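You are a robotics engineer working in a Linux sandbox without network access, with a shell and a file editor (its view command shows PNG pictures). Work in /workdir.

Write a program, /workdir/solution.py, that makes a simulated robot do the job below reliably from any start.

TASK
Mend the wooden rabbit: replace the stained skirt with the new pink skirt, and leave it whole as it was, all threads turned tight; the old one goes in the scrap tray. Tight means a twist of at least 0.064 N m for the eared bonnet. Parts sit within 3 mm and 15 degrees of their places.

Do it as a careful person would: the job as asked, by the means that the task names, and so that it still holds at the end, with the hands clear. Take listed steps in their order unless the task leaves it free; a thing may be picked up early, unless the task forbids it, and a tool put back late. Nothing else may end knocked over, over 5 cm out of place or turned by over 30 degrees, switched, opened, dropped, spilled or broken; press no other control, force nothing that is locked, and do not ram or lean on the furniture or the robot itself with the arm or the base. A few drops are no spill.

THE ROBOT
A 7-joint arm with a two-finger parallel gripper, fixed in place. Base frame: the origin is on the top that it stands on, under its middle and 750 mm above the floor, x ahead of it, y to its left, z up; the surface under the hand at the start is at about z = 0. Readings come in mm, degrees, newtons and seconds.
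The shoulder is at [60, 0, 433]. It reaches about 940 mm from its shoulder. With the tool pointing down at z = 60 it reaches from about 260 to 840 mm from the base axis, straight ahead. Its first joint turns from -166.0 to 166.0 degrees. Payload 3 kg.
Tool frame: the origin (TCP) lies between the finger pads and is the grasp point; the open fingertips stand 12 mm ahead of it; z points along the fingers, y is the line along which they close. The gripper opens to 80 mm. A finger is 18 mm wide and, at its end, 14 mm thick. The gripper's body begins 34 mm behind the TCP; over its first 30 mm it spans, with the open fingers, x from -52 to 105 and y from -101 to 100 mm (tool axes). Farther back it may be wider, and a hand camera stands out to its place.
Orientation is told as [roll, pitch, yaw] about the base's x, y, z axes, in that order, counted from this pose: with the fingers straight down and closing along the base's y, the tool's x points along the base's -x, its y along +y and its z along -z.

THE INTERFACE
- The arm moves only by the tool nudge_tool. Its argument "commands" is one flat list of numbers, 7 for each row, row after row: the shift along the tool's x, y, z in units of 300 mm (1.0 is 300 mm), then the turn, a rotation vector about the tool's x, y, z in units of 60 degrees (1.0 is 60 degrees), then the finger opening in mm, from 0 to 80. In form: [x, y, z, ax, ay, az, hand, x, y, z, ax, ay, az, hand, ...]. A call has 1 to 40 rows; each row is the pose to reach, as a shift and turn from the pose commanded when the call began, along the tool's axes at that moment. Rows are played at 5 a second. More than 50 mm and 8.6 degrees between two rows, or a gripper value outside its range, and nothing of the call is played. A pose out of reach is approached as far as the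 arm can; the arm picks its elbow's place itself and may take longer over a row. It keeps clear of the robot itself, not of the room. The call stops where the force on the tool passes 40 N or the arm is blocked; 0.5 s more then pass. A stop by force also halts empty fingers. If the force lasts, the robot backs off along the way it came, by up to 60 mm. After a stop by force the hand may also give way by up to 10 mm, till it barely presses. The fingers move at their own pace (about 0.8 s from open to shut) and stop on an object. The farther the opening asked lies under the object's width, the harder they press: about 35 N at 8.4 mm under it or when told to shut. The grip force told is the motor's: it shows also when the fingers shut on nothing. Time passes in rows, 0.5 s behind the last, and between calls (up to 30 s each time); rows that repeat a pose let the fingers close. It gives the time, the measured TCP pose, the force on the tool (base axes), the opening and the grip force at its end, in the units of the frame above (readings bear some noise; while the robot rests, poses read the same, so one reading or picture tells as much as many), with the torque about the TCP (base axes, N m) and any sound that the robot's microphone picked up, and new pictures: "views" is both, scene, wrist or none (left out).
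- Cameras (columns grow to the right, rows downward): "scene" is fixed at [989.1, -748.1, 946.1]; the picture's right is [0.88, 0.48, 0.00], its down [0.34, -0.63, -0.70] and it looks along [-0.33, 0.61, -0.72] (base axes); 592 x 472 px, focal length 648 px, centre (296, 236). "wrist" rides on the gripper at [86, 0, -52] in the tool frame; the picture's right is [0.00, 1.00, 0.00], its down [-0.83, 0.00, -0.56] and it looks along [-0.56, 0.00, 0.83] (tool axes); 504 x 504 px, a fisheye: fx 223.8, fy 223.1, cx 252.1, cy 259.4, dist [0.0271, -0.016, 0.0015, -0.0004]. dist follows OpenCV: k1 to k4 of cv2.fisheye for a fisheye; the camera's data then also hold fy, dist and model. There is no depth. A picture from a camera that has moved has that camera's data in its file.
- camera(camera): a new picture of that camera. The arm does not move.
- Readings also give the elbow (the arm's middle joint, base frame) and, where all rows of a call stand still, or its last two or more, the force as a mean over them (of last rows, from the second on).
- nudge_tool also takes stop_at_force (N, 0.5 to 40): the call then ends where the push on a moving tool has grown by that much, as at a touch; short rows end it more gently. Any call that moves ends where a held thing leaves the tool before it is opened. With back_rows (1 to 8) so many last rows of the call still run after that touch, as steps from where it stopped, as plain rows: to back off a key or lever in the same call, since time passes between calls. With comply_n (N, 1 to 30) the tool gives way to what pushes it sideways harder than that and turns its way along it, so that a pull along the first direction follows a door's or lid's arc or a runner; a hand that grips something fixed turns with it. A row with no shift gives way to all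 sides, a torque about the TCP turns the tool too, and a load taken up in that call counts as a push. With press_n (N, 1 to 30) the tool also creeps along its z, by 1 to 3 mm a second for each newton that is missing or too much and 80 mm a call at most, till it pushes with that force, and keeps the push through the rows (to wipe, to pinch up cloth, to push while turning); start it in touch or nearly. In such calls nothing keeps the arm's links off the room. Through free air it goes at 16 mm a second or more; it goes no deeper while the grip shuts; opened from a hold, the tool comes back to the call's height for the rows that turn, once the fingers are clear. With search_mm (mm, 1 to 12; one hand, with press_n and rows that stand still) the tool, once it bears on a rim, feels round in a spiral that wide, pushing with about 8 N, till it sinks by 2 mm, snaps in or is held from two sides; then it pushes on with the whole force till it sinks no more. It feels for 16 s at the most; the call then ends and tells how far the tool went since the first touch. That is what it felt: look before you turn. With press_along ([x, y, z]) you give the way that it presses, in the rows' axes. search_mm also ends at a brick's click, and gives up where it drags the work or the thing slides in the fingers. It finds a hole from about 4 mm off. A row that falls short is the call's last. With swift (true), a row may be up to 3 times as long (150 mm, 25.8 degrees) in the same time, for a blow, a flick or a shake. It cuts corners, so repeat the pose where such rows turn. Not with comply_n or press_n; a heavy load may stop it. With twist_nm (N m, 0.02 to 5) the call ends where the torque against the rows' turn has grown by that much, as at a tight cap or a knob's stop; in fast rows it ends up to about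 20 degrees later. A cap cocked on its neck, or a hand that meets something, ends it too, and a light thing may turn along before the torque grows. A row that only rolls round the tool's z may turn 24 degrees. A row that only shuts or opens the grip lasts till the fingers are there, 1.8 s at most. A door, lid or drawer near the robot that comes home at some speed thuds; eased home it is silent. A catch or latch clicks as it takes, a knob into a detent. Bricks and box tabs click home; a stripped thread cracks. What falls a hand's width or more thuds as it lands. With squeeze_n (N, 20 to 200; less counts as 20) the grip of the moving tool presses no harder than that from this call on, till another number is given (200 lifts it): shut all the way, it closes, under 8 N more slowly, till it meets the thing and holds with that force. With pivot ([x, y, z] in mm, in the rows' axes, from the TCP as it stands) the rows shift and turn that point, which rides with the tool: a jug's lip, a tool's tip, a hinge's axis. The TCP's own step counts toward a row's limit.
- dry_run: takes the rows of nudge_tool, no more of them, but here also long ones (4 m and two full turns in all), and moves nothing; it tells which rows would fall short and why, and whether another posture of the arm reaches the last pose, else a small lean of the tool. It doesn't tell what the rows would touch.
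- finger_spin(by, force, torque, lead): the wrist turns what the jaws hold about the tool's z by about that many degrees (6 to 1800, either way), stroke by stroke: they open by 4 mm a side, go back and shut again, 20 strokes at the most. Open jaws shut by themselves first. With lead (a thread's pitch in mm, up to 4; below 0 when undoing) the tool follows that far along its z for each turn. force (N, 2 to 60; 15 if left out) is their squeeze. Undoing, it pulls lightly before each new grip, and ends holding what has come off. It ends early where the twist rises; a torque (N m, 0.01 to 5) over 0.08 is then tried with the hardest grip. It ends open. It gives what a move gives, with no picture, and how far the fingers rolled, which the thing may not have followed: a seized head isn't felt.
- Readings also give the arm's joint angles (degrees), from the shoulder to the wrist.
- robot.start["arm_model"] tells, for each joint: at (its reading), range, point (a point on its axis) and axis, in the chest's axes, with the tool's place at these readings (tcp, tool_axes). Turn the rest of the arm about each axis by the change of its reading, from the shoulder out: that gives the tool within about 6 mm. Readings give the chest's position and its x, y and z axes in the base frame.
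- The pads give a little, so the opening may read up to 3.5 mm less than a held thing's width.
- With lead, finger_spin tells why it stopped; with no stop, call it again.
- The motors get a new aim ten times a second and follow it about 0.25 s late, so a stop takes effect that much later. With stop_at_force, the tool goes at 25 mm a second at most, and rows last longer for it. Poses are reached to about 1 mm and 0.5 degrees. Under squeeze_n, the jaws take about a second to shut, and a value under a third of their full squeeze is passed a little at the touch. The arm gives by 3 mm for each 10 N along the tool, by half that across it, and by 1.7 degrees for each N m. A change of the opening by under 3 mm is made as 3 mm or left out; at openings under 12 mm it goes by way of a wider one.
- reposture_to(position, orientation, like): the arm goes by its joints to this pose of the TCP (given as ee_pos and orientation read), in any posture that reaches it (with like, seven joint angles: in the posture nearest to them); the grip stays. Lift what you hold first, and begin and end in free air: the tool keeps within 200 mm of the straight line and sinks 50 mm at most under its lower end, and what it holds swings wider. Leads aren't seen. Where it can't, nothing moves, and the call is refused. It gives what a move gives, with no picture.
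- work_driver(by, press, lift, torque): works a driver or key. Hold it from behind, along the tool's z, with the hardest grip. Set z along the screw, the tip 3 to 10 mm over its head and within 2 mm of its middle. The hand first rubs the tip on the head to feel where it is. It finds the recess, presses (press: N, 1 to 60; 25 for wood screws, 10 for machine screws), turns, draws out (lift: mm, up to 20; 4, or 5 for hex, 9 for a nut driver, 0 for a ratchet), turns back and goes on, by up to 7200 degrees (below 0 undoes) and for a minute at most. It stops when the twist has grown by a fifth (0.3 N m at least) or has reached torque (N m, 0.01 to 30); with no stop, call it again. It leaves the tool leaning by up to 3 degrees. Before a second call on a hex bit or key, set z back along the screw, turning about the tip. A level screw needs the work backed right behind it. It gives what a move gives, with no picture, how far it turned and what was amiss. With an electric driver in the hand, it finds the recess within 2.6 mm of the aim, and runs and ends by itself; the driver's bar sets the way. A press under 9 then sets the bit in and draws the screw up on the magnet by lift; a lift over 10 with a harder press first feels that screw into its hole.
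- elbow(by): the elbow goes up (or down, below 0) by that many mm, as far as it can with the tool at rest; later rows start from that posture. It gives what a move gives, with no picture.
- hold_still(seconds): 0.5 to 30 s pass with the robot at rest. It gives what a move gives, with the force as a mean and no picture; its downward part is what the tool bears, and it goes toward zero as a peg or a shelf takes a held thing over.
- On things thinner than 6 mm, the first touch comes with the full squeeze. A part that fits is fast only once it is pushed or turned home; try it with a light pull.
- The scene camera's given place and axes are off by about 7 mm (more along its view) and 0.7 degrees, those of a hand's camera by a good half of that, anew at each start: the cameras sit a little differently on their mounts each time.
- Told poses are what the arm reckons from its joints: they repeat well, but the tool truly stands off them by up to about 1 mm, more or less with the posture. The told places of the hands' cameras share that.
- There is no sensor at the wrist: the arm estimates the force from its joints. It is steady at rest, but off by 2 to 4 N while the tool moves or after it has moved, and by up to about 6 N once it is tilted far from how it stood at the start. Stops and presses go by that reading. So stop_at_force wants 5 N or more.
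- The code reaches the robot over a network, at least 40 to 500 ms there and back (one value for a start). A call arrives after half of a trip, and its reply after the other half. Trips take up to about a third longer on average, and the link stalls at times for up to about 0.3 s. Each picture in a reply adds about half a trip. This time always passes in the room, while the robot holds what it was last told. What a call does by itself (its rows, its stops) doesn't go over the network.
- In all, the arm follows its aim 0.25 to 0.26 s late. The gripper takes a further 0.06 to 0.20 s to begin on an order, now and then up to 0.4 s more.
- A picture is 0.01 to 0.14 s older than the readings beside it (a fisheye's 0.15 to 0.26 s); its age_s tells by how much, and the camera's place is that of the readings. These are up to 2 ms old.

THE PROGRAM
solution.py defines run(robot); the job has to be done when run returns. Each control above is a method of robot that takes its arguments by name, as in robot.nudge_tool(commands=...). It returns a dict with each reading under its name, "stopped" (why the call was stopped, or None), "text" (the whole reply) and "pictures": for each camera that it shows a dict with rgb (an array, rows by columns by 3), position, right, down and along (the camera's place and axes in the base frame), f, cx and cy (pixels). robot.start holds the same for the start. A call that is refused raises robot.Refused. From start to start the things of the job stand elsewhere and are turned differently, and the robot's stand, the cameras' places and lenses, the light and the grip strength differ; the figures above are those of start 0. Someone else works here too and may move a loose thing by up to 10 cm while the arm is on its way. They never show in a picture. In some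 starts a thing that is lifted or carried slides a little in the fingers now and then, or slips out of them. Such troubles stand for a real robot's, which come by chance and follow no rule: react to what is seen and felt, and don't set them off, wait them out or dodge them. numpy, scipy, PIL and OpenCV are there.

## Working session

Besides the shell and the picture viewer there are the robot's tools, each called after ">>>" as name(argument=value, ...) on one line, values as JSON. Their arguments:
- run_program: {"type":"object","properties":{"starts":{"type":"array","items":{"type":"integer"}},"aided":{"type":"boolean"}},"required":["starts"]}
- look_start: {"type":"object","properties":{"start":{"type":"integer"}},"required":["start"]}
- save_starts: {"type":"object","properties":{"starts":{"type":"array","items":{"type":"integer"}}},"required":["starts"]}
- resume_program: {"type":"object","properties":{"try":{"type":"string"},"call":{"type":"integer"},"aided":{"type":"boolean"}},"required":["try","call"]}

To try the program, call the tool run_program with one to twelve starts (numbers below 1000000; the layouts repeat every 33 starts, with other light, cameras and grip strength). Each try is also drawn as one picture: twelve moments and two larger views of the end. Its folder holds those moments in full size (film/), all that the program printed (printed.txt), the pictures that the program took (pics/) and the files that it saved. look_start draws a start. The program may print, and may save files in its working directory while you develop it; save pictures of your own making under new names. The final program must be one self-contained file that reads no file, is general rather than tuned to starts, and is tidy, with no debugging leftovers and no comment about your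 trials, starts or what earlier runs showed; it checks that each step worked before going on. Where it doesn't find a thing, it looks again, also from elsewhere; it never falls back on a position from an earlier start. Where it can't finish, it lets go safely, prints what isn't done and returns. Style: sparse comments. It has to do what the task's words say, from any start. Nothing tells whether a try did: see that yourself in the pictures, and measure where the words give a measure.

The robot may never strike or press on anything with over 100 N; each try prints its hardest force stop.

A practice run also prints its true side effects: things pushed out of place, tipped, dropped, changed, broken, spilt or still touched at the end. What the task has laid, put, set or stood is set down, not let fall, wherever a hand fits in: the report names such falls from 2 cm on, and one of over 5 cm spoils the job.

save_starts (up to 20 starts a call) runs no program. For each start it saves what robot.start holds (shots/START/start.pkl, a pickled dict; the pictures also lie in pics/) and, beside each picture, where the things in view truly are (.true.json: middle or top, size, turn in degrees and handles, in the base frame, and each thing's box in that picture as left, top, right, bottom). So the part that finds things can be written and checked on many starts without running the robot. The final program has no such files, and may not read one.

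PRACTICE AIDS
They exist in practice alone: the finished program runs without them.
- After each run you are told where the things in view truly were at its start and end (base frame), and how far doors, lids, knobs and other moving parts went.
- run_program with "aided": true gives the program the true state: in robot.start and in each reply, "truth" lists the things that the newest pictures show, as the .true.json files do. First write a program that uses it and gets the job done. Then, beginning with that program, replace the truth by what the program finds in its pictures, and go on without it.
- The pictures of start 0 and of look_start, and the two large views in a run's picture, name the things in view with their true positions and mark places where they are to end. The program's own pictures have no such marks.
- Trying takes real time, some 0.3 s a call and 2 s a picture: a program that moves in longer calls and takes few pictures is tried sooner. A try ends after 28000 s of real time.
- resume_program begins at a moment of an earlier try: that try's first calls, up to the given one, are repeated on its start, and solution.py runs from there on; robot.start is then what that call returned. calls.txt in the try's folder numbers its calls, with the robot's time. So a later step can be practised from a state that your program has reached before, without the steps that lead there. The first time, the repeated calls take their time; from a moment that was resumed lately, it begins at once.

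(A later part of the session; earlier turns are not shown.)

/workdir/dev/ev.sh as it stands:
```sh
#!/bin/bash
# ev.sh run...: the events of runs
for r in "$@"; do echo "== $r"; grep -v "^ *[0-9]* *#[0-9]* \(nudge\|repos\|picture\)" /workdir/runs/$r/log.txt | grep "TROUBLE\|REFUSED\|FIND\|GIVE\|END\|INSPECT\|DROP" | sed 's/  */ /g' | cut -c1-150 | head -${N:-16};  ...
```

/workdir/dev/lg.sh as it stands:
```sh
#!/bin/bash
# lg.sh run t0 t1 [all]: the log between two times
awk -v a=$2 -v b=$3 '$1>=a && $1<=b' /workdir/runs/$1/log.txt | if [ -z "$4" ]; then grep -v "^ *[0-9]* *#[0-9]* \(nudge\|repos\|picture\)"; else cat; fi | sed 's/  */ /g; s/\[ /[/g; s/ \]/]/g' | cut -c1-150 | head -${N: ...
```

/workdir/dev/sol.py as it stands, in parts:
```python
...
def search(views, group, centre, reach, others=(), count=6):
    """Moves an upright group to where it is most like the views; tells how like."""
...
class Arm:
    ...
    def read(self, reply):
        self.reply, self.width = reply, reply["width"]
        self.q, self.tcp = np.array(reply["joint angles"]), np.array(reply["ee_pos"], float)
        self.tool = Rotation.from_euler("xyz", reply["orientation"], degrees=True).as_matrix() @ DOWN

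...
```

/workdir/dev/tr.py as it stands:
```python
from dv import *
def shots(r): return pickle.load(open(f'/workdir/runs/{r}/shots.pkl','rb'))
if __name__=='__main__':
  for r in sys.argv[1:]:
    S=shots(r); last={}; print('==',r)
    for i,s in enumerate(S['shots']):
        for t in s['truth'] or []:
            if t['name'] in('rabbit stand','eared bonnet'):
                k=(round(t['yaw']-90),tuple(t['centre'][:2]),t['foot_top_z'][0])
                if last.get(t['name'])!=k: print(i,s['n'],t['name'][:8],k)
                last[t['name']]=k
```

>>> run_program(starts=[7], aided=true)

```text
start 7: the program ran to its end; ended at 852 s after 382 calls; force stops 0; side effects: none; picture: runs/032_start7/film.png
truly, at the start (base frame, mm): rabbit stand middle [408.0, -72.0, 86.0], turned 8.0 degrees; pink skirt middle [395.0, 54.0, 25.0], turned -40.0 degrees; blue bodice middle [409.0, -76.0, 91.0], turned 8.0 degrees; ruff collar middle [408.0, -72.0, 115.0], turned 8.0 degrees; wooden rabbit head middle [409.0, -76.0, 140.0], turned 8.0 degrees; eared bonnet middle [408.0, -72.0, 194.0], turned 8.0 degrees; stained skirt middle [408.0, -72.0, 47.0], turned 8.0 degrees; scrap tray top [575.0, -10.0, 4.0], turned 0.0 degrees
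truly, at the end (base frame, mm): rabbit stand middle [408.0, -72.0, 86.0], turned 8.0 degrees; pink skirt middle [409.0, -72.0, 47.0], turned 35.0 degrees; blue bodice middle [409.0, -75.0, 91.0], turned 7.0 degrees; ruff collar middle [409.0, -72.0, 115.0], turned 8.0 degrees; wooden rabbit head middle [680.0, 148.0, 25.0], turned 31.0 degrees; eared bonnet middle [680.0, -41.0, 33.0], turned 30.0 degrees; stained skirt middle [567.0, -25.0, 29.0], turned -30.0 degrees; scrap tray top [575.0, -10.0, 4.0], turned 0.0 degrees; scrap tray middle [575.0, -10.0, 11.0], turned 0.0 degrees; ball of yarn middle [451.0, 202.0, 49.0], turned -173.0 degrees; ball of yarn middle [603.0, 223.0, 55.0], turned 9.0 degrees; wicker basket middle [520.0, 260.0, 43.0], turned -172.0 degrees; ball of yarn middle [436.0, 313.0, 53.0], turned 20.0 degrees
truly, parts that move: doll ear turns from -60 (shut) to 60 (open) degrees: 0.1 at the start, 0.1 to 0.1 on the way, 0.1 at the end; doll ear turns from -60 (shut) to 60 (open) degrees: 0.1 at the start, 0.1 to 0.1 on the way, 0.1 at the end; far doll arm turns from -40 (shut) to 170 (open) degrees: 0 at the start, 0 to 0 on the way, 0 at the end; doll ear turns from -60 (shut) to 60 (open) degrees: 0.1 at the start, 0.1 to 0.1 on the way, 0.1 at the end
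the part slipped in the fingers; trying again
the arm finds no clear way; trying again
the arm finds no clear way; trying again
the arm finds no clear way; trying again
the arm finds no clear way; trying again
the arm finds no clear way; trying again
the arm finds no clear way; trying again
the arm finds no clear way; trying again
Giving up: too much went wrong.
Not done: the head is not on the rabbit; the bonnet is not on the rabbit; the bonnet is not tight.
```

```bash
cd /workdir && N=14 dev/ev.sh 032_start7; N=60 dev/lg.sh 032_start7 560 900 | cut -c1-130
```

```text
== 032_start7
 207 INSPECT cpu 26
 274 TROUBLE in park Slip('the part slipped in the fingers')
 281 FIND head cpu 34
 825 TROUBLE in fetch Trouble('the arm finds no clear way')
 829 TROUBLE in fetch Trouble('the arm finds no clear way')
 833 TROUBLE in fetch Trouble('the arm finds no clear way')
 837 TROUBLE in fetch Trouble('the arm finds no clear way')
 840 TROUBLE in fetch Trouble('the arm finds no clear way')
 844 TROUBLE in fetch Trouble('the arm finds no clear way')
 848 TROUBLE in fetch Trouble('the arm finds no clear way')
 848 GIVE_UP cpu 90
 852 END cpu 90
 565 SCRAP held stained skirt cpu 73
 566 check_grip 1.38 0s stained skirt at [417 -142 195] err [-0.5 0.5 -1.1] f -82 df -0 tilt 1/0
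 570 went way 0 of 128 cost 3.8 heading 60 dip 55 dq [0 0 0 0 0 0 0]
 572 locate 1.69 0s tray at [574.3 -9.8 0.] f-0
 579 locate 1.70 0s tray at [574.8 -9.9 0.] f-0
 596 locate 1.43 0s stained skirt at [566 -25 4] err [-0.7 0.5 0.] f -120 df 1 tilt 0/0
 596 FETCH pink skirt cpu 74
 603 went way 0 of 5 cost 9.3 heading 21 dip 33 dq [3 -2 -1 0 0 1 3]
 606 locate 1.65 0s pink skirt at [395 56 0] err [-0.2 1.7 -0.] f -130 df 136 tilt 0/0
 614 locate 1.64 0s pink skirt at [395 55 0] err [-0.2 1.2 -0.] f -130 df 136 tilt 0/0
 628 PUT_ON held pink skirt cpu 75
 629 check_grip 1.48 0s pink skirt at [395 56 128] err [0.2 0.4 -1.1] f -130 df 136 tilt 1/0
 638 went way 0 of 59 cost 1.4 heading 98 dip 34 dq [-2 -1 2 0 -1 -1 1]
 639 check_grip 1.48 0s pink skirt at [418 -141 195] err [0.2 0.2 -0.5] f -54 df 137 tilt 0/1
 639 locate 1.61 0s stand at [408 -71 0] err [-0. 0.6 0.] f -82 df -0 tilt 0/0
 647 check_grip 1.49 0s pink skirt at [408 -71 195] err [-0. 0.6 -0.9] f -54 df 138 tilt 0/1
 647 locate 0.00 0s stand at [408 -71 0] err [-0. 0.6 0.] f -82 df -0 tilt 0/0
 649 THREAD held pink skirt cpu 76
 678 FETCH bodice cpu 76
 684 went way 0 of 24 cost 2.6 heading 150 dip 40 dq [-1 0 1 0 0 0 0]
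 687 locate 1.60 0s bodice at [229 -85 0] err [-0.5 0.5 0.] f -30 df 0 tilt 0/0
 695 locate 1.60 0s bodice at [229 -85 0] err [-0.5 0.6 0.] f -30 df 0 tilt 0/0
 708 PUT_ON held bodice cpu 77
 710 check_grip 1.33 0s bodice at [229 -86 122] err [0.6 -0.1 -0.] f -30 df 0 tilt 0/0
 714 went way 0 of 5 cost 0.7 heading 98 dip 40 dq [1 0 -1 0 0 0 0]
 716 check_grip 1.22 3s bodice at [417 -140 189] err [-0.6 -0.4 0.4] f -82 df -0 tilt 0/0
 716 locate 1.58 0s stand at [408 -71 0] err [0. 0.6 0.] f -82 df -1 tilt 0/0
 727 check_grip 1.17 3s bodice at [408 -72 190] err [-0.4 0.3 0.6] f -82 df -1 tilt 0/0
 727 locate 1.61 0s stand at [408 -71 0] err [-0.1 0.8 0.] f -82 df -1 tilt 0/0
 732 THREAD held bodice cpu 84
 757 FETCH collar cpu 84
 762 went way 0 of 36 cost 4.1 heading 165 dip 45 dq [0 0 0 0 0 0 0]
 765 locate 1.65 0s collar at [231 109 0] err [-0.1 0.1 0.] f -135 df 0 tilt 0/0
 773 locate 1.61 0s collar at [231 109 0] err [-0.4 0.4 0.] f -135 df 0 tilt 0/0
 787 PUT_ON held collar cpu 85
 788 check_grip 1.65 0s collar at [230 109 136] err [-0. 0.4 0.6] f -135 df 0 tilt 2/0
 793 went way 0 of 102 cost 0.7 heading -143 dip 47 dq [-2 0 2 0 0 0 0]
 794 check_grip 1.49 0s collar at [464 -29 203] err [-0.8 -0.8 1.7] f -83 df -1 tilt 0/1
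 794 locate 1.58 0s stand at [408 -72 0] err [0. 0.1 0.] f -82 df -1 tilt 0/0
 802 check_grip 1.47 0s collar at [407 -72 204] err [-0.5 -0.6 2.8] f -82 df -1 tilt 0/2
 802 locate 1.48 0s stand at [408 -72 0] err [-0. 0.1 0.] f -82 df -1 tilt 0/0
 804 THREAD held collar cpu 86
 825 FETCH head cpu 86
 825 no ways
 825 TROUBLE in fetch Trouble('the arm finds no clear way')
 825 RECOVER cpu 87
 829 FETCH head cpu 87
 829 no ways
 829 TROUBLE in fetch Trouble('the arm finds no clear way')
 829 RECOVER cpu 87
 833 FETCH head cpu 87
 833 no ways
 833 TROUBLE in fetch Trouble('the arm finds no clear way')
 833 RECOVER cpu 88
 837 FETCH head cpu 88
 837 no ways
 837 TROUBLE in fetch Trouble('the arm finds no clear way')
 837 RECOVER cpu 88
 840 FETCH head cpu 88
 840 no ways
```

View /workdir/runs/032_start7/film.png

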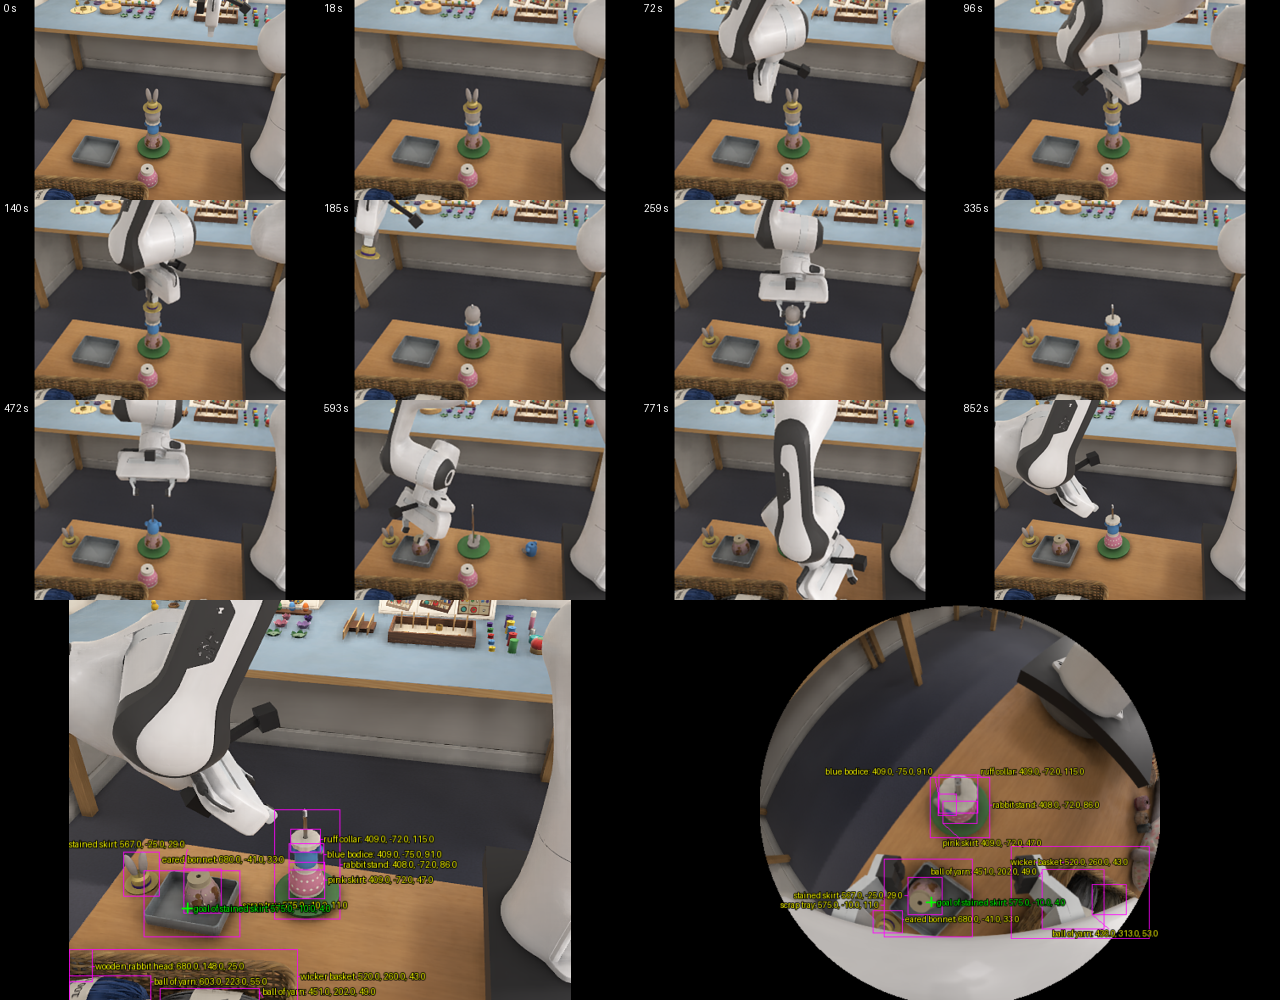

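```bash
cd /workdir && N=40 dev/lg.sh 032_start7 200 400 | cut -c1-140; N=12 dev/lg.sh 032_start7 268 282 all | cut -c1-150; cat dev/a2.py dev/dv.py; cat src/30_room.py
```

```text
 207 locate 1.43 0s bonnet at [680 -41 0] err [-0.3 -0.4 0.] f -60 df 0 tilt 0/0
 207 INSPECT cpu 26
 210 went way 16 of 943 cost -2.4 heading 150 dip 60 dq [2 0 -2 0 1 0 0]
 218 went way 483 of 943 cost -6.3 heading -90 dip 40 dq [-1 0 1 0 0 0 0]
 223 went way 2 of 943 cost -4.8 heading -120 dip 60 dq [0 0 0 0 0 0 0]
 231 went way 671 of 943 cost -6.7 heading 90 dip 90 dq [0 0 0 0 0 0 0]
 232 locate 1.36 1s stand at [408 -72 0] err [-0.1 0.4 0.] f -82 df -1 tilt 0/0
 232 seated 1.48 1s stand at [408 -72 0] err [-0.2 0.3 0.3] f -82 df -1 tilt 0/0
 232 seated 1.36 1s bodice at [408 -72 72] err [-0.6 0.2 -0.4] f -82 df -1 tilt 0/0
 232 seated 1.34 1s head at [408 -72 120] err [-0.4 0.7 0.2] f -82 df -2 tilt 0/0
 232 TAKE_OFF head cpu 31
 240 went way 0 of 194 cost 0.9 heading 96 dip 45 dq [0 0 0 0 0 0 0]
 243 locate 1.53 0s stand at [408 -72 0] err [0.1 0.4 0.] f -82 df -0 tilt 0/0
 251 locate 1.54 0s stand at [408 -71 0] err [-0. 0.6 0.] f -82 df -0 tilt 0/0
 267 PARK held head cpu 32
 268 check_grip 1.31 0s head at [417 -142 195] err [-0.7 0.8 -0.8] f -82 df -0 tilt 1/0
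 274 TROUBLE in park Slip('the part slipped in the fingers')
 274 RECOVER held head cpu 34
 281 FIND head cpu 34
 284 went way 134 of 663 cost -3.8 heading 120 dip 60 dq [3 0 -3 0 0 0 0]
 289 went way 311 of 663 cost -6.0 heading -90 dip 55 dq [0 0 0 0 0 0 0]
 294 went way 273 of 663 cost -5.4 heading -120 dip 60 dq [2 0 -2 0 0 0 0]
 296 match3 1.47 mv [-0.1 -0.2 0.] stand at [408 -72 0] err [-0.1 0.4 0.] f -82 df -1 tilt 0/0
 296 seated 0.00 1s head at [408 -72 120] err [-272. -219.5 115.2] f -59 df -24 tilt 0/140
 302 went way 5 of 497 cost -3.6 heading -150 dip 60 dq [-1 0 1 0 -1 0 0]
 310 went way 162 of 497 cost -6.6 heading 60 dip 105 dq [0 2 0 0 -1 -2 1]
 320 went way 439 of 497 cost -5.3 heading 60 dip 40 dq [-1 0 1 0 0 0 0]
 321 lying 0.00 9s head at [399 68 0] err [-281.1 -79.5 -5.] f -59 df -108 tilt 0/140
 335 went way 132 of 1287 cost -3.6 heading 90 dip 60 dq [0 0 0 0 0 0 0]
 342 went way 656 of 1287 cost -6.2 heading -90 dip 55 dq [0 0 0 0 0 0 0]
 349 went way 745 of 1287 cost -6.0 heading -90 dip 105 dq [-1 1 -1 0 1 0 -1]
 355 went way 931 of 1287 cost -4.2 heading 0 dip 105 dq [0 1 0 0 0 0 0]
 360 went way 934 of 1287 cost -2.8 heading -60 dip 90 dq [-1 2 1 0 1 -1 -1]
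 361 match8 1.43 mv [0.1 0.1 -0.] stand at [408 -72 0] err [-0. 0.5 0.] f -82 df -1 tilt 0/0
 361 seated 0.00 2s head at [408 -72 116] err [-272.2 -219.6 110.8] f -59 df -14 tilt 0/140
 371 went way 83 of 375 cost -3.4 heading -120 dip 105 dq [-1 0 0 0 -1 0 0]
 377 went way 185 of 375 cost -7.3 heading 30 dip 90 dq [0 0 0 0 0 0 0]
 385 went way 355 of 375 cost -6.1 heading 60 dip 60 dq [-1 0 1 1 5 1 -5]
 387 lying 1.27 7s head at [688 164 25] err [1.4 -2.4 -1.6] f -59 df 163 tilt 95/140
 387 TAKE_OFF collar cpu 61
 268 #114 picture 20
 268 check_grip 1.31 0s head at [417 -142 195] err [-0.7 0.8 -0.8] f -82 df -0 tilt 1/0
 274 #115 repos 0 [626.4, 89.6, 154.5] F [-2.0, -1.2, -0.7] Tz 0.11 w 0.0 [-7 43 6 100 36 68 36] the held thing left the tool; the commanded pose is n
 274 TROUBLE in park Slip('the part slipped in the fingers')
 274 RECOVER held head cpu 34
 278 #117 nudge 1 [626.4, 87.1, 155.1] F [-1.9, -0.1, -0.7] Tz 0.07 w 65.9 [-7 42 6 101 36 68 36] 
 281 #118 nudge 13 f9 [626.3, 87.5, 217.8] F [-1.2, -0.8, -1.6] Tz -0.02 w 65.9 [-7 35 6 103 35 72 39] 
 281 FIND head cpu 34
from tr import *
from types import SimpleNamespace as NS
D=shots('025_start1'); S=D['shots']
def th(t):
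    x=Thing(t[0],t[1]); x.R=t[2]; return x
def scout(s):
    sc=Scout.__new__(Scout); sc.stack=[th(t) for t in s['stack']]; sc.loose=[th(t) for t in s['loose']]
    sc.arm=NS(tcp=s['p'],tool=s['R'],width=s['width']); sc.held=s['held'] and th(s['held']); sc.grip=s['grip'] and Grip(*s['grip'])
    if sc.held:
        sc.held.R=s['R']@sc.grip.R.T; sc.held.p=s['p']-sc.held.R@sc.grip.p
    return sc
if __name__=='__main__':
  for i in [178,183,184,185,186,187,188,189,190,191]+[i for i,s in enumerate(S) if s['held'] and s['held'][0]=='stained skirt']:
    s=S[i]; sc=scout(s); v=mview(s,s['mount'],s['cast']); p0=sc.held.p.copy(); t0=time.time()
    r=sc.check_grip(v); t=[t for t in s['truth'] if NAMES.get(t['name'])==sc.held.name][0]
    sk=Sketch(v,sc.stack,sc.hiders(sc.stack),size=50)
    print(i,sc.held.name,r,'moved',sc.held.p-p0,'err',sc.held.middle-t['centre'],'tilt %.0f/%.0f'%(sc.held.tilt,t['tilt']),'%.1fs'%(time.time()-t0),'stand shown %.2f'%((sk.mine&sk.open).sum()/max(Sketch(v,sc.stack,size=50).mine.sum(),1)))
import sys; sys.path.insert(0,'/workdir/dev')
from lib import *
from vz import load,out,tile
np.set_printoptions(precision=2,suppress=True,linewidth=170)
NAMES={'rabbit stand':'stand','pink skirt':'pink skirt','stained skirt':'stained skirt','blue bodice':'bodice','ruff collar':'collar','wooden rabbit head':'head','eared bonnet':'bonnet'}
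def tthings(truth):
    T={}
    for t in truth:
        n=NAMES.get(t['name'])
        if n:
            f=t['yaw']-90; off={'bodice':4.0,'head':3.7}.get(n,0)
            T[n]=Thing(n,at(np.array(t['centre'])-off*ray(f),t['foot_top_z'][0]),f)
    return T
def rabbit(p,f):
    return [Thing(n,at(p,z),f) for n,z in [('stand',0),('stained skirt',22),('bodice',72),('collar',110),('head',120),('bonnet',161)]]
def overlay(view,things,others=(),px=500,pad=8,edges=False):
    sk=Sketch(view,things,others,size=260); pl,n,o=sk.outline()
    c=view.project(np.vstack([t.cage() for t in things])); lo=c.min(0)-pad; hi=c.max(0)+pad
    lo=np.maximum(lo,0);hi=np.minimum(hi,view.rgb.shape[1::-1]); hi=np.maximum(hi,lo+5)
    k=px/(hi-lo).max()
    im=cv2.warpAffine(np.ascontiguousarray(view.picture['rgb'][:,:,::-1]),np.array([[k,0,-k*lo[0]],[0,k,-k*lo[1]]]),tuple(((hi-lo)*k).astype(int)),flags=cv2.INTER_CUBIC)
    for u in (view.project(pl)-lo)*k:
        x,y=np.round(u).astype(int)
        if 0<=x<im.shape[1] and 0<=y<im.shape[0]: im[y,x]=(0,255,255) if (x+y)%4<2 else (0,0,255)
    return im
def mview(s,mount=np.zeros(6),cast=None): return View(s['pictures']['wrist'],colour_cast(s['pictures']['wrist']) if cast is None else cast,mount,s['width'])


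# ---------------------------------------------------------------- what stands about

CELL, CLUTTER = 5, 285
# The robot's own stand: a slab (middle, half sizes) on a round foot, and a mast (place, radius).
SLAB, FOOT, MAST = (np.array([-30, 45, 85]), np.array([171, 176, 16])), 125, (np.array([-170, 172]), 45)


def plain_ground(view):
    """Masks of the bare table, and of the table and the floor: large even areas, wooden or dark."""
    light = view.tone[..., 2]
    grain = cv2.GaussianBlur((light - cv2.GaussianBlur(light, (0, 0), 2)) ** 2, (0, 0), 1.2)
    wood = np.linalg.norm(cv2.blur(view.tone[..., :2], (3, 3)) - TONES[TABLE][:2], axis=-1) < 0.14
    masks = []
    for kind, least in ((wood, 300), (~wood & (light < -0.3), 4000)):
        areas, _ = ndimage.label(ndimage.binary_opening(kind & (grain < 0.03 ** 2) & (view.open > 0), iterations=2))
        large = (areas > 0) & (np.bincount(areas.ravel())[areas] > least)
        masks.append(ndimage.binary_dilation(large, iterations=2))
    return np.float32(masks[0]), np.float32(masks[0] | masks[1])


def stereo_heights(views, grid):
    """For each pixel of each view, the height at which the other views agree with it; huge if at none."""
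    size, window = (2 * len(grid),) * 2, (9, 9)
    pixels = np.dstack(np.indices(views[0].open.shape)[::-1])[1::3, 1::3]
    slopes = [rays[..., :2] / np.maximum(-rays[..., 2:], 0.05) for rays in (view.rays(pixels) for view in views)]
    levels, scores = np.arange(0, CLUTTER, 5), []
    for z in levels:
        maps = [cv2.resize(view.project(grid + z * UP), size) for view in views]
        seen = [cv2.blur(lookup(view.open, m), window) > 0.99 for view, m in zip(views, maps)]
        detail = [lookup(view.tone[..., 2], m) for view, m in zip(views, maps)]
        detail = [d - cv2.blur(d, window) for d in detail]
        detail = [d * s / np.sqrt(cv2.blur(d * d, window) + 0.02 ** 2) for d, s in zip(detail, seen)]
        scores.append([])
        for view, mine, slope in zip(views, detail, slopes):
            agree = np.sort([cv2.blur(mine * other, window) for other in detail if other is not mine], 0)[-2:].mean(0)
            places = view.origin[:2] + slope * (view.origin[2] - z) - grid[0, 0, :2]
            scores[-1].append(lookup(agree, places[..., ::-1] * 2 / CELL + 0.5))
    scores = ndimage.uniform_filter(np.array(scores), (1, 1, 3, 3))
    heights = np.where(scores.max(0) > 0.5, levels[scores.argmax(0)], 1000).astype(np.float32)
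    heights = ndimage.grey_opening(ndimage.median_filter(heights, (1, 3, 3)), (1, 5, 5))
    return [cv2.resize(h, views[0].open.shape, interpolation=cv2.INTER_NEAREST) for h in heights]


class Room:
    """A height map round the rabbit. What has not been seen counts as tall clutter."""

    def __init__(self, centre, lens):
        self.grid, self.lens = square(500, CELL) + at(centre, 0), lens
        self.set(np.full(self.grid.shape[:2], CLUTTER), np.zeros(self.grid.shape[:2], bool))

    def chart(self, views, things):
        """Lowers the map wherever the views see through to something farther; the things are left out."""
        levels = np.arange(10, CLUTTER, 10)
        under = np.min([thing.footprint(self.grid) for thing in things], 0) < 14
        slab = (np.abs(self.grid - SLAB[0]) < SLAB[1] + 15)[..., :2].all(-1)
        votes, sights = np.zeros((2, len(levels), *under.shape))
        wood = under.copy()
        for view, surface in zip(views, stereo_heights(views, self.grid)):
            table, ground = plain_ground(view)
            wood |= view.sample(table, self.grid)[0] > 0.5
            for i, z in enumerate(levels):
                pixels = view.project(self.grid + z * UP)
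                seen = lookup(view.open, pixels) > 0.99
                sights[i] += seen
                votes[i] += seen * (2 * lookup(ground, pixels) + (lookup(surface, pixels, cv2.INTER_NEAREST) < z))
        heights, standing = np.zeros(under.shape), np.ones_like(under)
        for z, solid, sure in zip(levels, (votes < 1.9) & ~under & ~slab, sights >= 3):
            standing = ndimage.binary_opening(solid & ndimage.binary_dilation(standing), np.ones((2, 2)))
            standing = ndimage.binary_dilation(standing, iterations=4, mask=solid & sure)
            heights[standing] = z + 5
        self.set(heights, wood & (heights == 0) & ~slab)

    def set(self, heights, bare):
        """`inland` tells how far a place lies inside the bare part of the table."""
        self.inland = (ndimage.distance_transform_edt(bare) - ndimage.distance_transform_edt(~bare)) * CELL
        heights[[0, -1]] = heights[:, [0, -1]] = CLUTTER
        self.heights, self.levels = heights, np.arange(15, CLUTTER + 1, 10)
        self.spaces = np.dstack([cv2.distanceTransform(np.uint8(heights <= level - 5), cv2.DIST_L2, 5) * CELL
                                 for level in self.levels])

    def cells(self, points):
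        index = np.rint((points[..., :2] - self.grid[0, 0, :2]) / CELL).astype(int)
        return tuple(np.moveaxis(np.clip(index, 0, len(self.grid) - 1), -1, 0))

    def gaps(self, centres, radii, things):
        """How far each sphere stays from everything but the table itself."""
        over = np.maximum(centres[..., 2:].astype(np.float32) - self.levels.astype(np.float32), 0)
        gaps = [np.sqrt((self.spaces[self.cells(centres)] ** 2 + over ** 2).min(-1)),
                np.linalg.norm(np.maximum(np.abs(centres - SLAB[0]) - SLAB[1], 0), axis=-1),
                np.hypot(np.linalg.norm(centres[..., :2], axis=-1) - FOOT, np.maximum(centres[..., 2] - SLAB[0][2], 0)),
                np.linalg.norm(centres[..., :2] - MAST[0], axis=-1) - MAST[1],
                np.linalg.norm(centres - self.lens, axis=-1) - 70]
        return np.min(gaps + [thing.distance(centres) for thing in things], 0) - radii
```

```bash
cd /workdir/dev && cat vz.py | head -40; cat > b1.py <<'EOF'
from tr import *
D=shots('032_start7'); S=D['shots']
ims=[]
for i,s in enumerate(S):
    if 20<i<36:
        t=[t for t in s['truth'] if t['name']=='wooden rabbit head']
        print(i,s['n'],t and (t[0]['centre'],t[0]['tilt'],t[0]['yaw'],t[0]['foot_top_z']))
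for i in (32,33,34):
    ims.append(np.ascontiguousarray(S[i]['pictures']['wrist']['rgb'][:,:,::-1]))
cv2.imwrite('/workdir/view/b1.png',np.hstack(ims))
print([t for t in S[34]['truth'] if t['name']=='wooden rabbit head'])
EOF
python b1.py
```

```text
import numpy as np, cv2, pickle, json, sys
sys.path.insert(0,'/workdir/dev')
def proj(pic,X):
    d=np.asarray(X,float)-pic['position']
    x=d@pic['right']; y=d@pic['down']; z=d@pic['along']
    if pic.get('model')=='fisheye':
        r=np.hypot(x,y)+1e-9; t=np.arctan2(r,z); k=pic['dist']
        td=t*(1+k[0]*t**2+k[1]*t**4+k[2]*t**6+k[3]*t**8)
        return np.stack([pic['cx']+pic['f']*td*x/r,pic['cy']+pic['fy']*td*y/r],-1)
    return np.stack([pic['cx']+pic['f']*x/z,pic['cy']+pic['f']*y/z],-1)
def plane(pic,o,u,v,ur,vr,s=4,grid=10):
    U,V=np.meshgrid(np.arange(ur[0],ur[1],1/s),np.arange(vr[1],vr[0],-1/s))
    X=np.asarray(o)+U[...,None]*np.asarray(u)+V[...,None]*np.asarray(v)
    m=proj(pic,X).astype(np.float32)
    im=cv2.remap(np.ascontiguousarray(pic['rgb'][:,:,::-1]),m[...,0],m[...,1],cv2.INTER_CUBIC)
    if grid:
        ov=im.copy()
        for a in range(int(np.ceil(ur[0]/grid))*grid,int(ur[1]),grid):
            x=int((a-ur[0])*s); cv2.line(ov,(x,0),(x,im.shape[0]),(0,255,255) if a==0 else (255,255,255),1)
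        for a in range(int(np.ceil(vr[0]/grid))*grid,int(vr[1]),grid):
            y=int((vr[1]-a)*s); cv2.line(ov,(0,y),(im.shape[1],y),(255,255,255),1)
        im=cv2.addWeighted(im,0.75,ov,0.25,0)
        for a in range(int(np.ceil(vr[0]/grid))*grid,int(vr[1]),grid):
            cv2.putText(im,str(a),(0,int((vr[1]-a)*s)),0,0.35,(0,255,0),1)
        for a in range(int(np.ceil(ur[0]/grid))*grid,int(ur[1]),grid*2):
            cv2.putText(im,str(a),(int((a-ur[0])*s),10),0,0.35,(0,255,0),1)
    return im
def side(pic,c,ur=(-45,45),vr=(0,235),s=4):
    d=np.array([c[0],c[1],0])-pic['position']; d[2]=0; d/=np.linalg.norm(d)
    return plane(pic,[c[0],c[1],0],[d[1],-d[0],0],[0,0,1],ur,vr,s)
def tile(ims,n):
    h=max(i.shape[0] for i in ims); w=max(i.shape[1] for i in ims)
    ims=[cv2.copyMakeBorder(i,0,h-i.shape[0],0,w-i.shape[1],0) for i in ims]
    while len(ims)%n: ims.append(ims[0]*0)
    return np.vstack([np.hstack(ims[i:i+n]) for i in range(0,len(ims),n)])
def load(run): return pickle.load(open(f'/workdir/runs/{run}/shots.pkl','rb'))
def out(im,n='a'): cv2.imwrite(f'/workdir/view/{n}.png',im)
21 121 ([680.0, 148.0, 25.0], 140, 31.0, [-13.0, 62.0])
22 124 ([680.0, 148.0, 25.0], 140, 31.0, [-13.0, 62.0])
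23 127 ([680.0, 148.0, 25.0], 140, 31.0, [-13.0, 62.0])
24 130 ([680.0, 148.0, 25.0], 140, 31.0, [-13.0, 62.0])
25 134 ([680.0, 148.0, 25.0], 140, 31.0, [-13.0, 62.0])
26 139 ([680.0, 148.0, 25.0], 140, 31.0, [-13.0, 62.0])
27 142 ([680.0, 148.0, 25.0], 140, 31.0, [-13.0, 62.0])
28 146 ([680.0, 148.0, 25.0], 140, 31.0, [-13.0, 62.0])
29 150 ([680.0, 148.0, 25.0], 140, 31.0, [-13.0, 62.0])
30 153 ([680.0, 148.0, 25.0], 140, 31.0, [-13.0, 62.0])
31 156 ([680.0, 148.0, 25.0], 140, 31.0, [-13.0, 62.0])
32 160 ([680.0, 148.0, 25.0], 140, 31.0, [-13.0, 62.0])
33 163 ([680.0, 148.0, 25.0], 140, 31.0, [-13.0, 62.0])
34 168 ([680.0, 148.0, 25.0], 140, 31.0, [-13.0, 62.0])
35 174 ([680.0, 148.0, 25.0], 140, 31.0, [-13.0, 62.0])
[{'name': 'wooden rabbit head', 'centre': [680.0, 148.0, 25.0], 'size': [45.0, 52.0, 40.0], 'yaw': 31.0, 'tilt': 140, 'foot_top_z': [-13.0, 62.0]}]
```

View /workdir/view/b1.png

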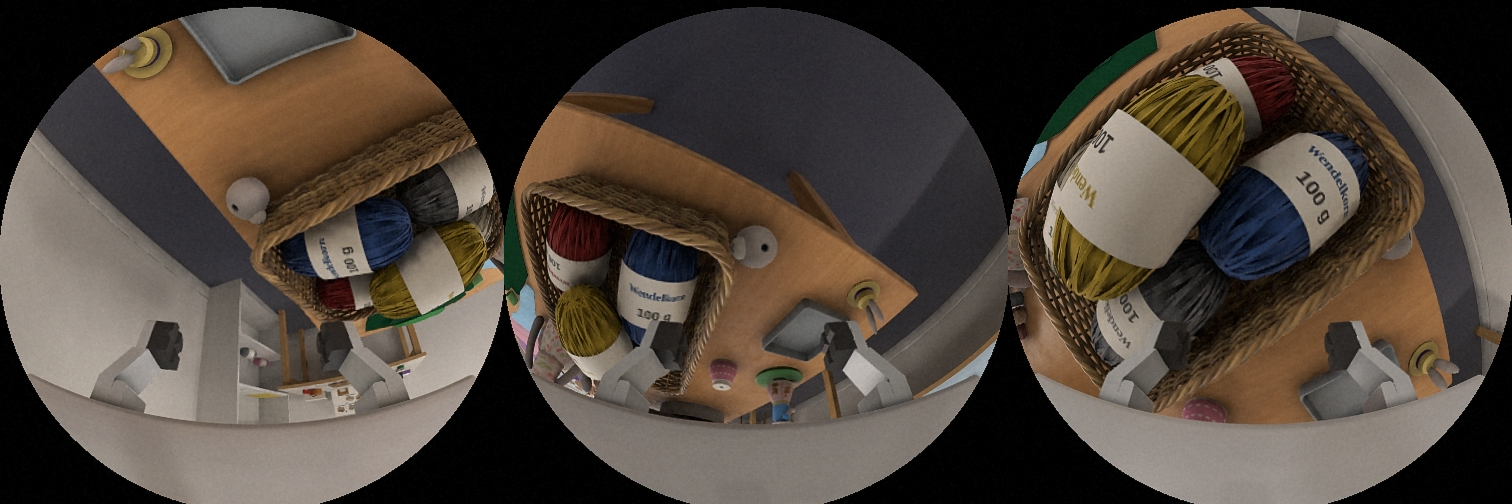

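```bash
cd /workdir && for r in runs/0*; do [ -f $r/log.txt ] || continue; grep -H -B1 -m3 "TROUBLE in .*Slip" $r/log.txt | grep -v "^--" | sed 's/runs\///; s/\/log.txt//; s/  */ /g; s/the held thing left.*/LEFT/; s/F \[[^]]*\] Tz [-0-9.]*//' | cut -c1-125 | paste - - | cut -c1-190; done | head -40; ls runs | tr '\n' ' '
```

```text
021_start0- 433 #225 nudge 3 [475.2, -199.2, 149.0]  w 4.4 [-23 42 -4 103 5 85 0] stopped in row 3: LEFT	021_start0: 433 TROUBLE in fetch Slip('the part slipped out of the fingers')
022_start3- 500 #268 repos 0 [646.2, 7.6, 216.7]  w 0.0 [ 24 35 -14 105 -37 65 -44] LEFT	022_start3: 500 TROUBLE in put_on Slip('LEFT
022_start5- 164 #82 nudge 16 {'stop_at_force': 6} [694.5, -45.9, 182.5]  w 22.7 [-14 36 10 108 -9 38 -7] stopped in row 9: LE	022_start5: 164 TROUBLE in take_off Slip('the part slipped out o
022_start6- 311 #137 nudge 24 {'stop_at_force': 6} [625.6, -33.0, 165.7]  w 33.8 [ -2 28 1 128 -136 30 -22] stopped in row 14	022_start6: 311 TROUBLE in take_off Slip('the part slipped out o
025_start1- 190 #98 repos 0 [620.0, 0.2, 177.3]  w 0.0 [-10 26 10 126 -41 28 -78] LEFT	025_start1: 190 TROUBLE in park Slip('the part slipped in the fingers')
025_start1- 782 #499 repos 0 [709.4, -75.0, 231.2]  w 0.0 [-27 39 9 102 66 63 43] LEFT	025_start1: 782 TROUBLE in find Slip('the part slipped in the fingers')
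025_start1- 865 #561 repos 0 [638.7, -50.5, 315.9]  w 3.4 [-13 22 5 104 12 70 21] LEFT	025_start1: 865 TROUBLE in find Slip('the part slipped in the fingers')
026_start7- 409 #177 nudge 16 f7 [405.4, -70.3, 189.7]  w 33.4 [-42 16 14 143 36 63 21] stopped in row 11: LEFT	026_start7: 409 TROUBLE in take_off Slip('the part slipped in the fingers')
029_start7- 517 #227 nudge 9 f9 [407.6, -73.3, 114.8]  w 39.3 [ 5 43 -36 132 67 89 0] stopped in row 5: LEFT	029_start7: 517 TROUBLE in put_on Slip('the part slipped in the fingers')
032_start7- 274 #115 repos 0 [626.4, 89.6, 154.5]  w 0.0 [ -7 43 6 100 36 68 36] LEFT	032_start7: 274 TROUBLE in park Slip('the part slipped in the fingers')
003_start0 004_start0 005_start0 006_start0 007_start0 008_start0 009_start0 010_start0 011_start0 012_start0 013_start12 013_start30 014_start0 015_start0 016_start0 016_start30 017_start1 017_start10 017_start11 017_start12 017_start13 017_start15 017_start16 017_start18 017_start20 017_start25 017_start7 017_start8 018_start0 018_start10 018_start11 018_start12 018_start15 018_start25 018_start30 018_start8 019_start30 019_start8 020_start30 020_start8 021_start0 022_start1 022_start2 022_start3 022_start4 022_start5 022_start6 023_start4 024_start0 024_start2 024_start3 024_start6 025_start1 026_start7 027_start7 028_start7 029_start7 030_start7 031_start7 032_start7 
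```

```bash
cd /workdir && grep -n "reposture" runs/032_start7/calls.txt | sed -n 8,14p | cut -c1-160; sed -n 113,116p runs/032_start7/calls.txt | cut -c1-200; python - <<'EOF'
import re
L=open('/workdir/runs/032_start7/calls.txt').read().split('\n')
print(L[0][:200]); print(L[1][:200])
EOF
cat dev/mk.sh dev/lib.py
```

```text
17:17 32.2 s reposture_to
20:20 38.0 s reposture_to
23:23 43.0 s reposture_to
26:26 66.5 s reposture_to
27:27 69.0 s reposture_to
73:73 184.9 s reposture_to
74:74 187.5 s reposture_to
113 268.2 s hold_still
114 268.7 s camera
115 273.7 s reposture_to
116 275.8 s hold_still
1 0.3 s camera
2 4.0 s reposture_to
#!/bin/bash
cd /workdir; if [ "$1" = final ]; then cat src/*.py > solution.py; else cat src/*.py dev/tail.py > solution.py; fi; python -m py_compile solution.py; rm -rf __pycache__
import glob,pickle,json,time,sys
_src=''.join(open(f).read() for f in sorted(glob.glob('/workdir/src/*.py')))
open('/workdir/dev/sol.py','w').write(_src)
sys.path.insert(0,'/workdir/dev')
from sol import *
import sol
def start(s): return pickle.load(open(f'/workdir/shots/{s}/start.pkl','rb'))
def true0(s):
    T={}
    for c in ['scene','wrist']:
        for t in json.load(open(f'/workdir/shots/{s}/pics/000_{c}.true.json'))['things']: T.setdefault(t['name'],t)
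    return T
```

```bash
cd /workdir && python - <<'EOF'
import re,numpy as np
T={}
for l in open('runs/032_start7/calls.txt'):
    a=l.split()
    if a and a[0].isdigit(): T[int(a[0])]=float(a[1])
prev=None
for l in open('runs/032_start7/log.txt'):
    m=re.search(r'#(\d+) (nudge|repos) \d+ \S* ?\[([^\]]*)\] F.*w [\d.]+ \[([^\]]*)\]',l)
    if m:
        n=int(m[1]); p=np.array(eval('['+m[3]+']')); q=np.array(m[4].split(),float)
        if m[2]=='repos' and prev and prev[0]==n-1: print(n,'%.1fs'%(T[n]-T[n-1]),'%.0fmm'%np.linalg.norm(p-prev[1]),'dq %.0f'%np.abs(q-prev[2]).max())
        prev=(n,p,q)
EOF
```

```text
6 2.7s 143mm dq 61
13 2.8s 250mm dq 55
17 2.3s 330mm dq 40
27 2.5s 169mm dq 44
74 2.6s 245mm dq 47
89 3.1s 368mm dq 38
96 2.3s 92mm dq 44
119 3.0s 447mm dq 40
132 3.0s 227mm dq 62
136 2.4s 237mm dq 49
137 1.4s 70mm dq 5
144 2.5s 243mm dq 42
148 2.5s 311mm dq 43
158 2.3s 278mm dq 36
165 2.1s 175mm dq 38
166 1.5s 122mm dq 11
170 2.7s 84mm dq 63
171 2.7s 159mm dq 63
199 1.5s 50mm dq 8
216 2.9s 164mm dq 57
228 1.7s 154mm dq 20
261 2.7s 124mm dq 48
278 2.5s 314mm dq 47
279 2.9s 310mm dq 62
298 2.8s 173mm dq 33
299 2.4s 73mm dq 44
316 1.9s 205mm dq 29
334 3.5s 252mm dq 34
335 1.5s 90mm dq 10
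```

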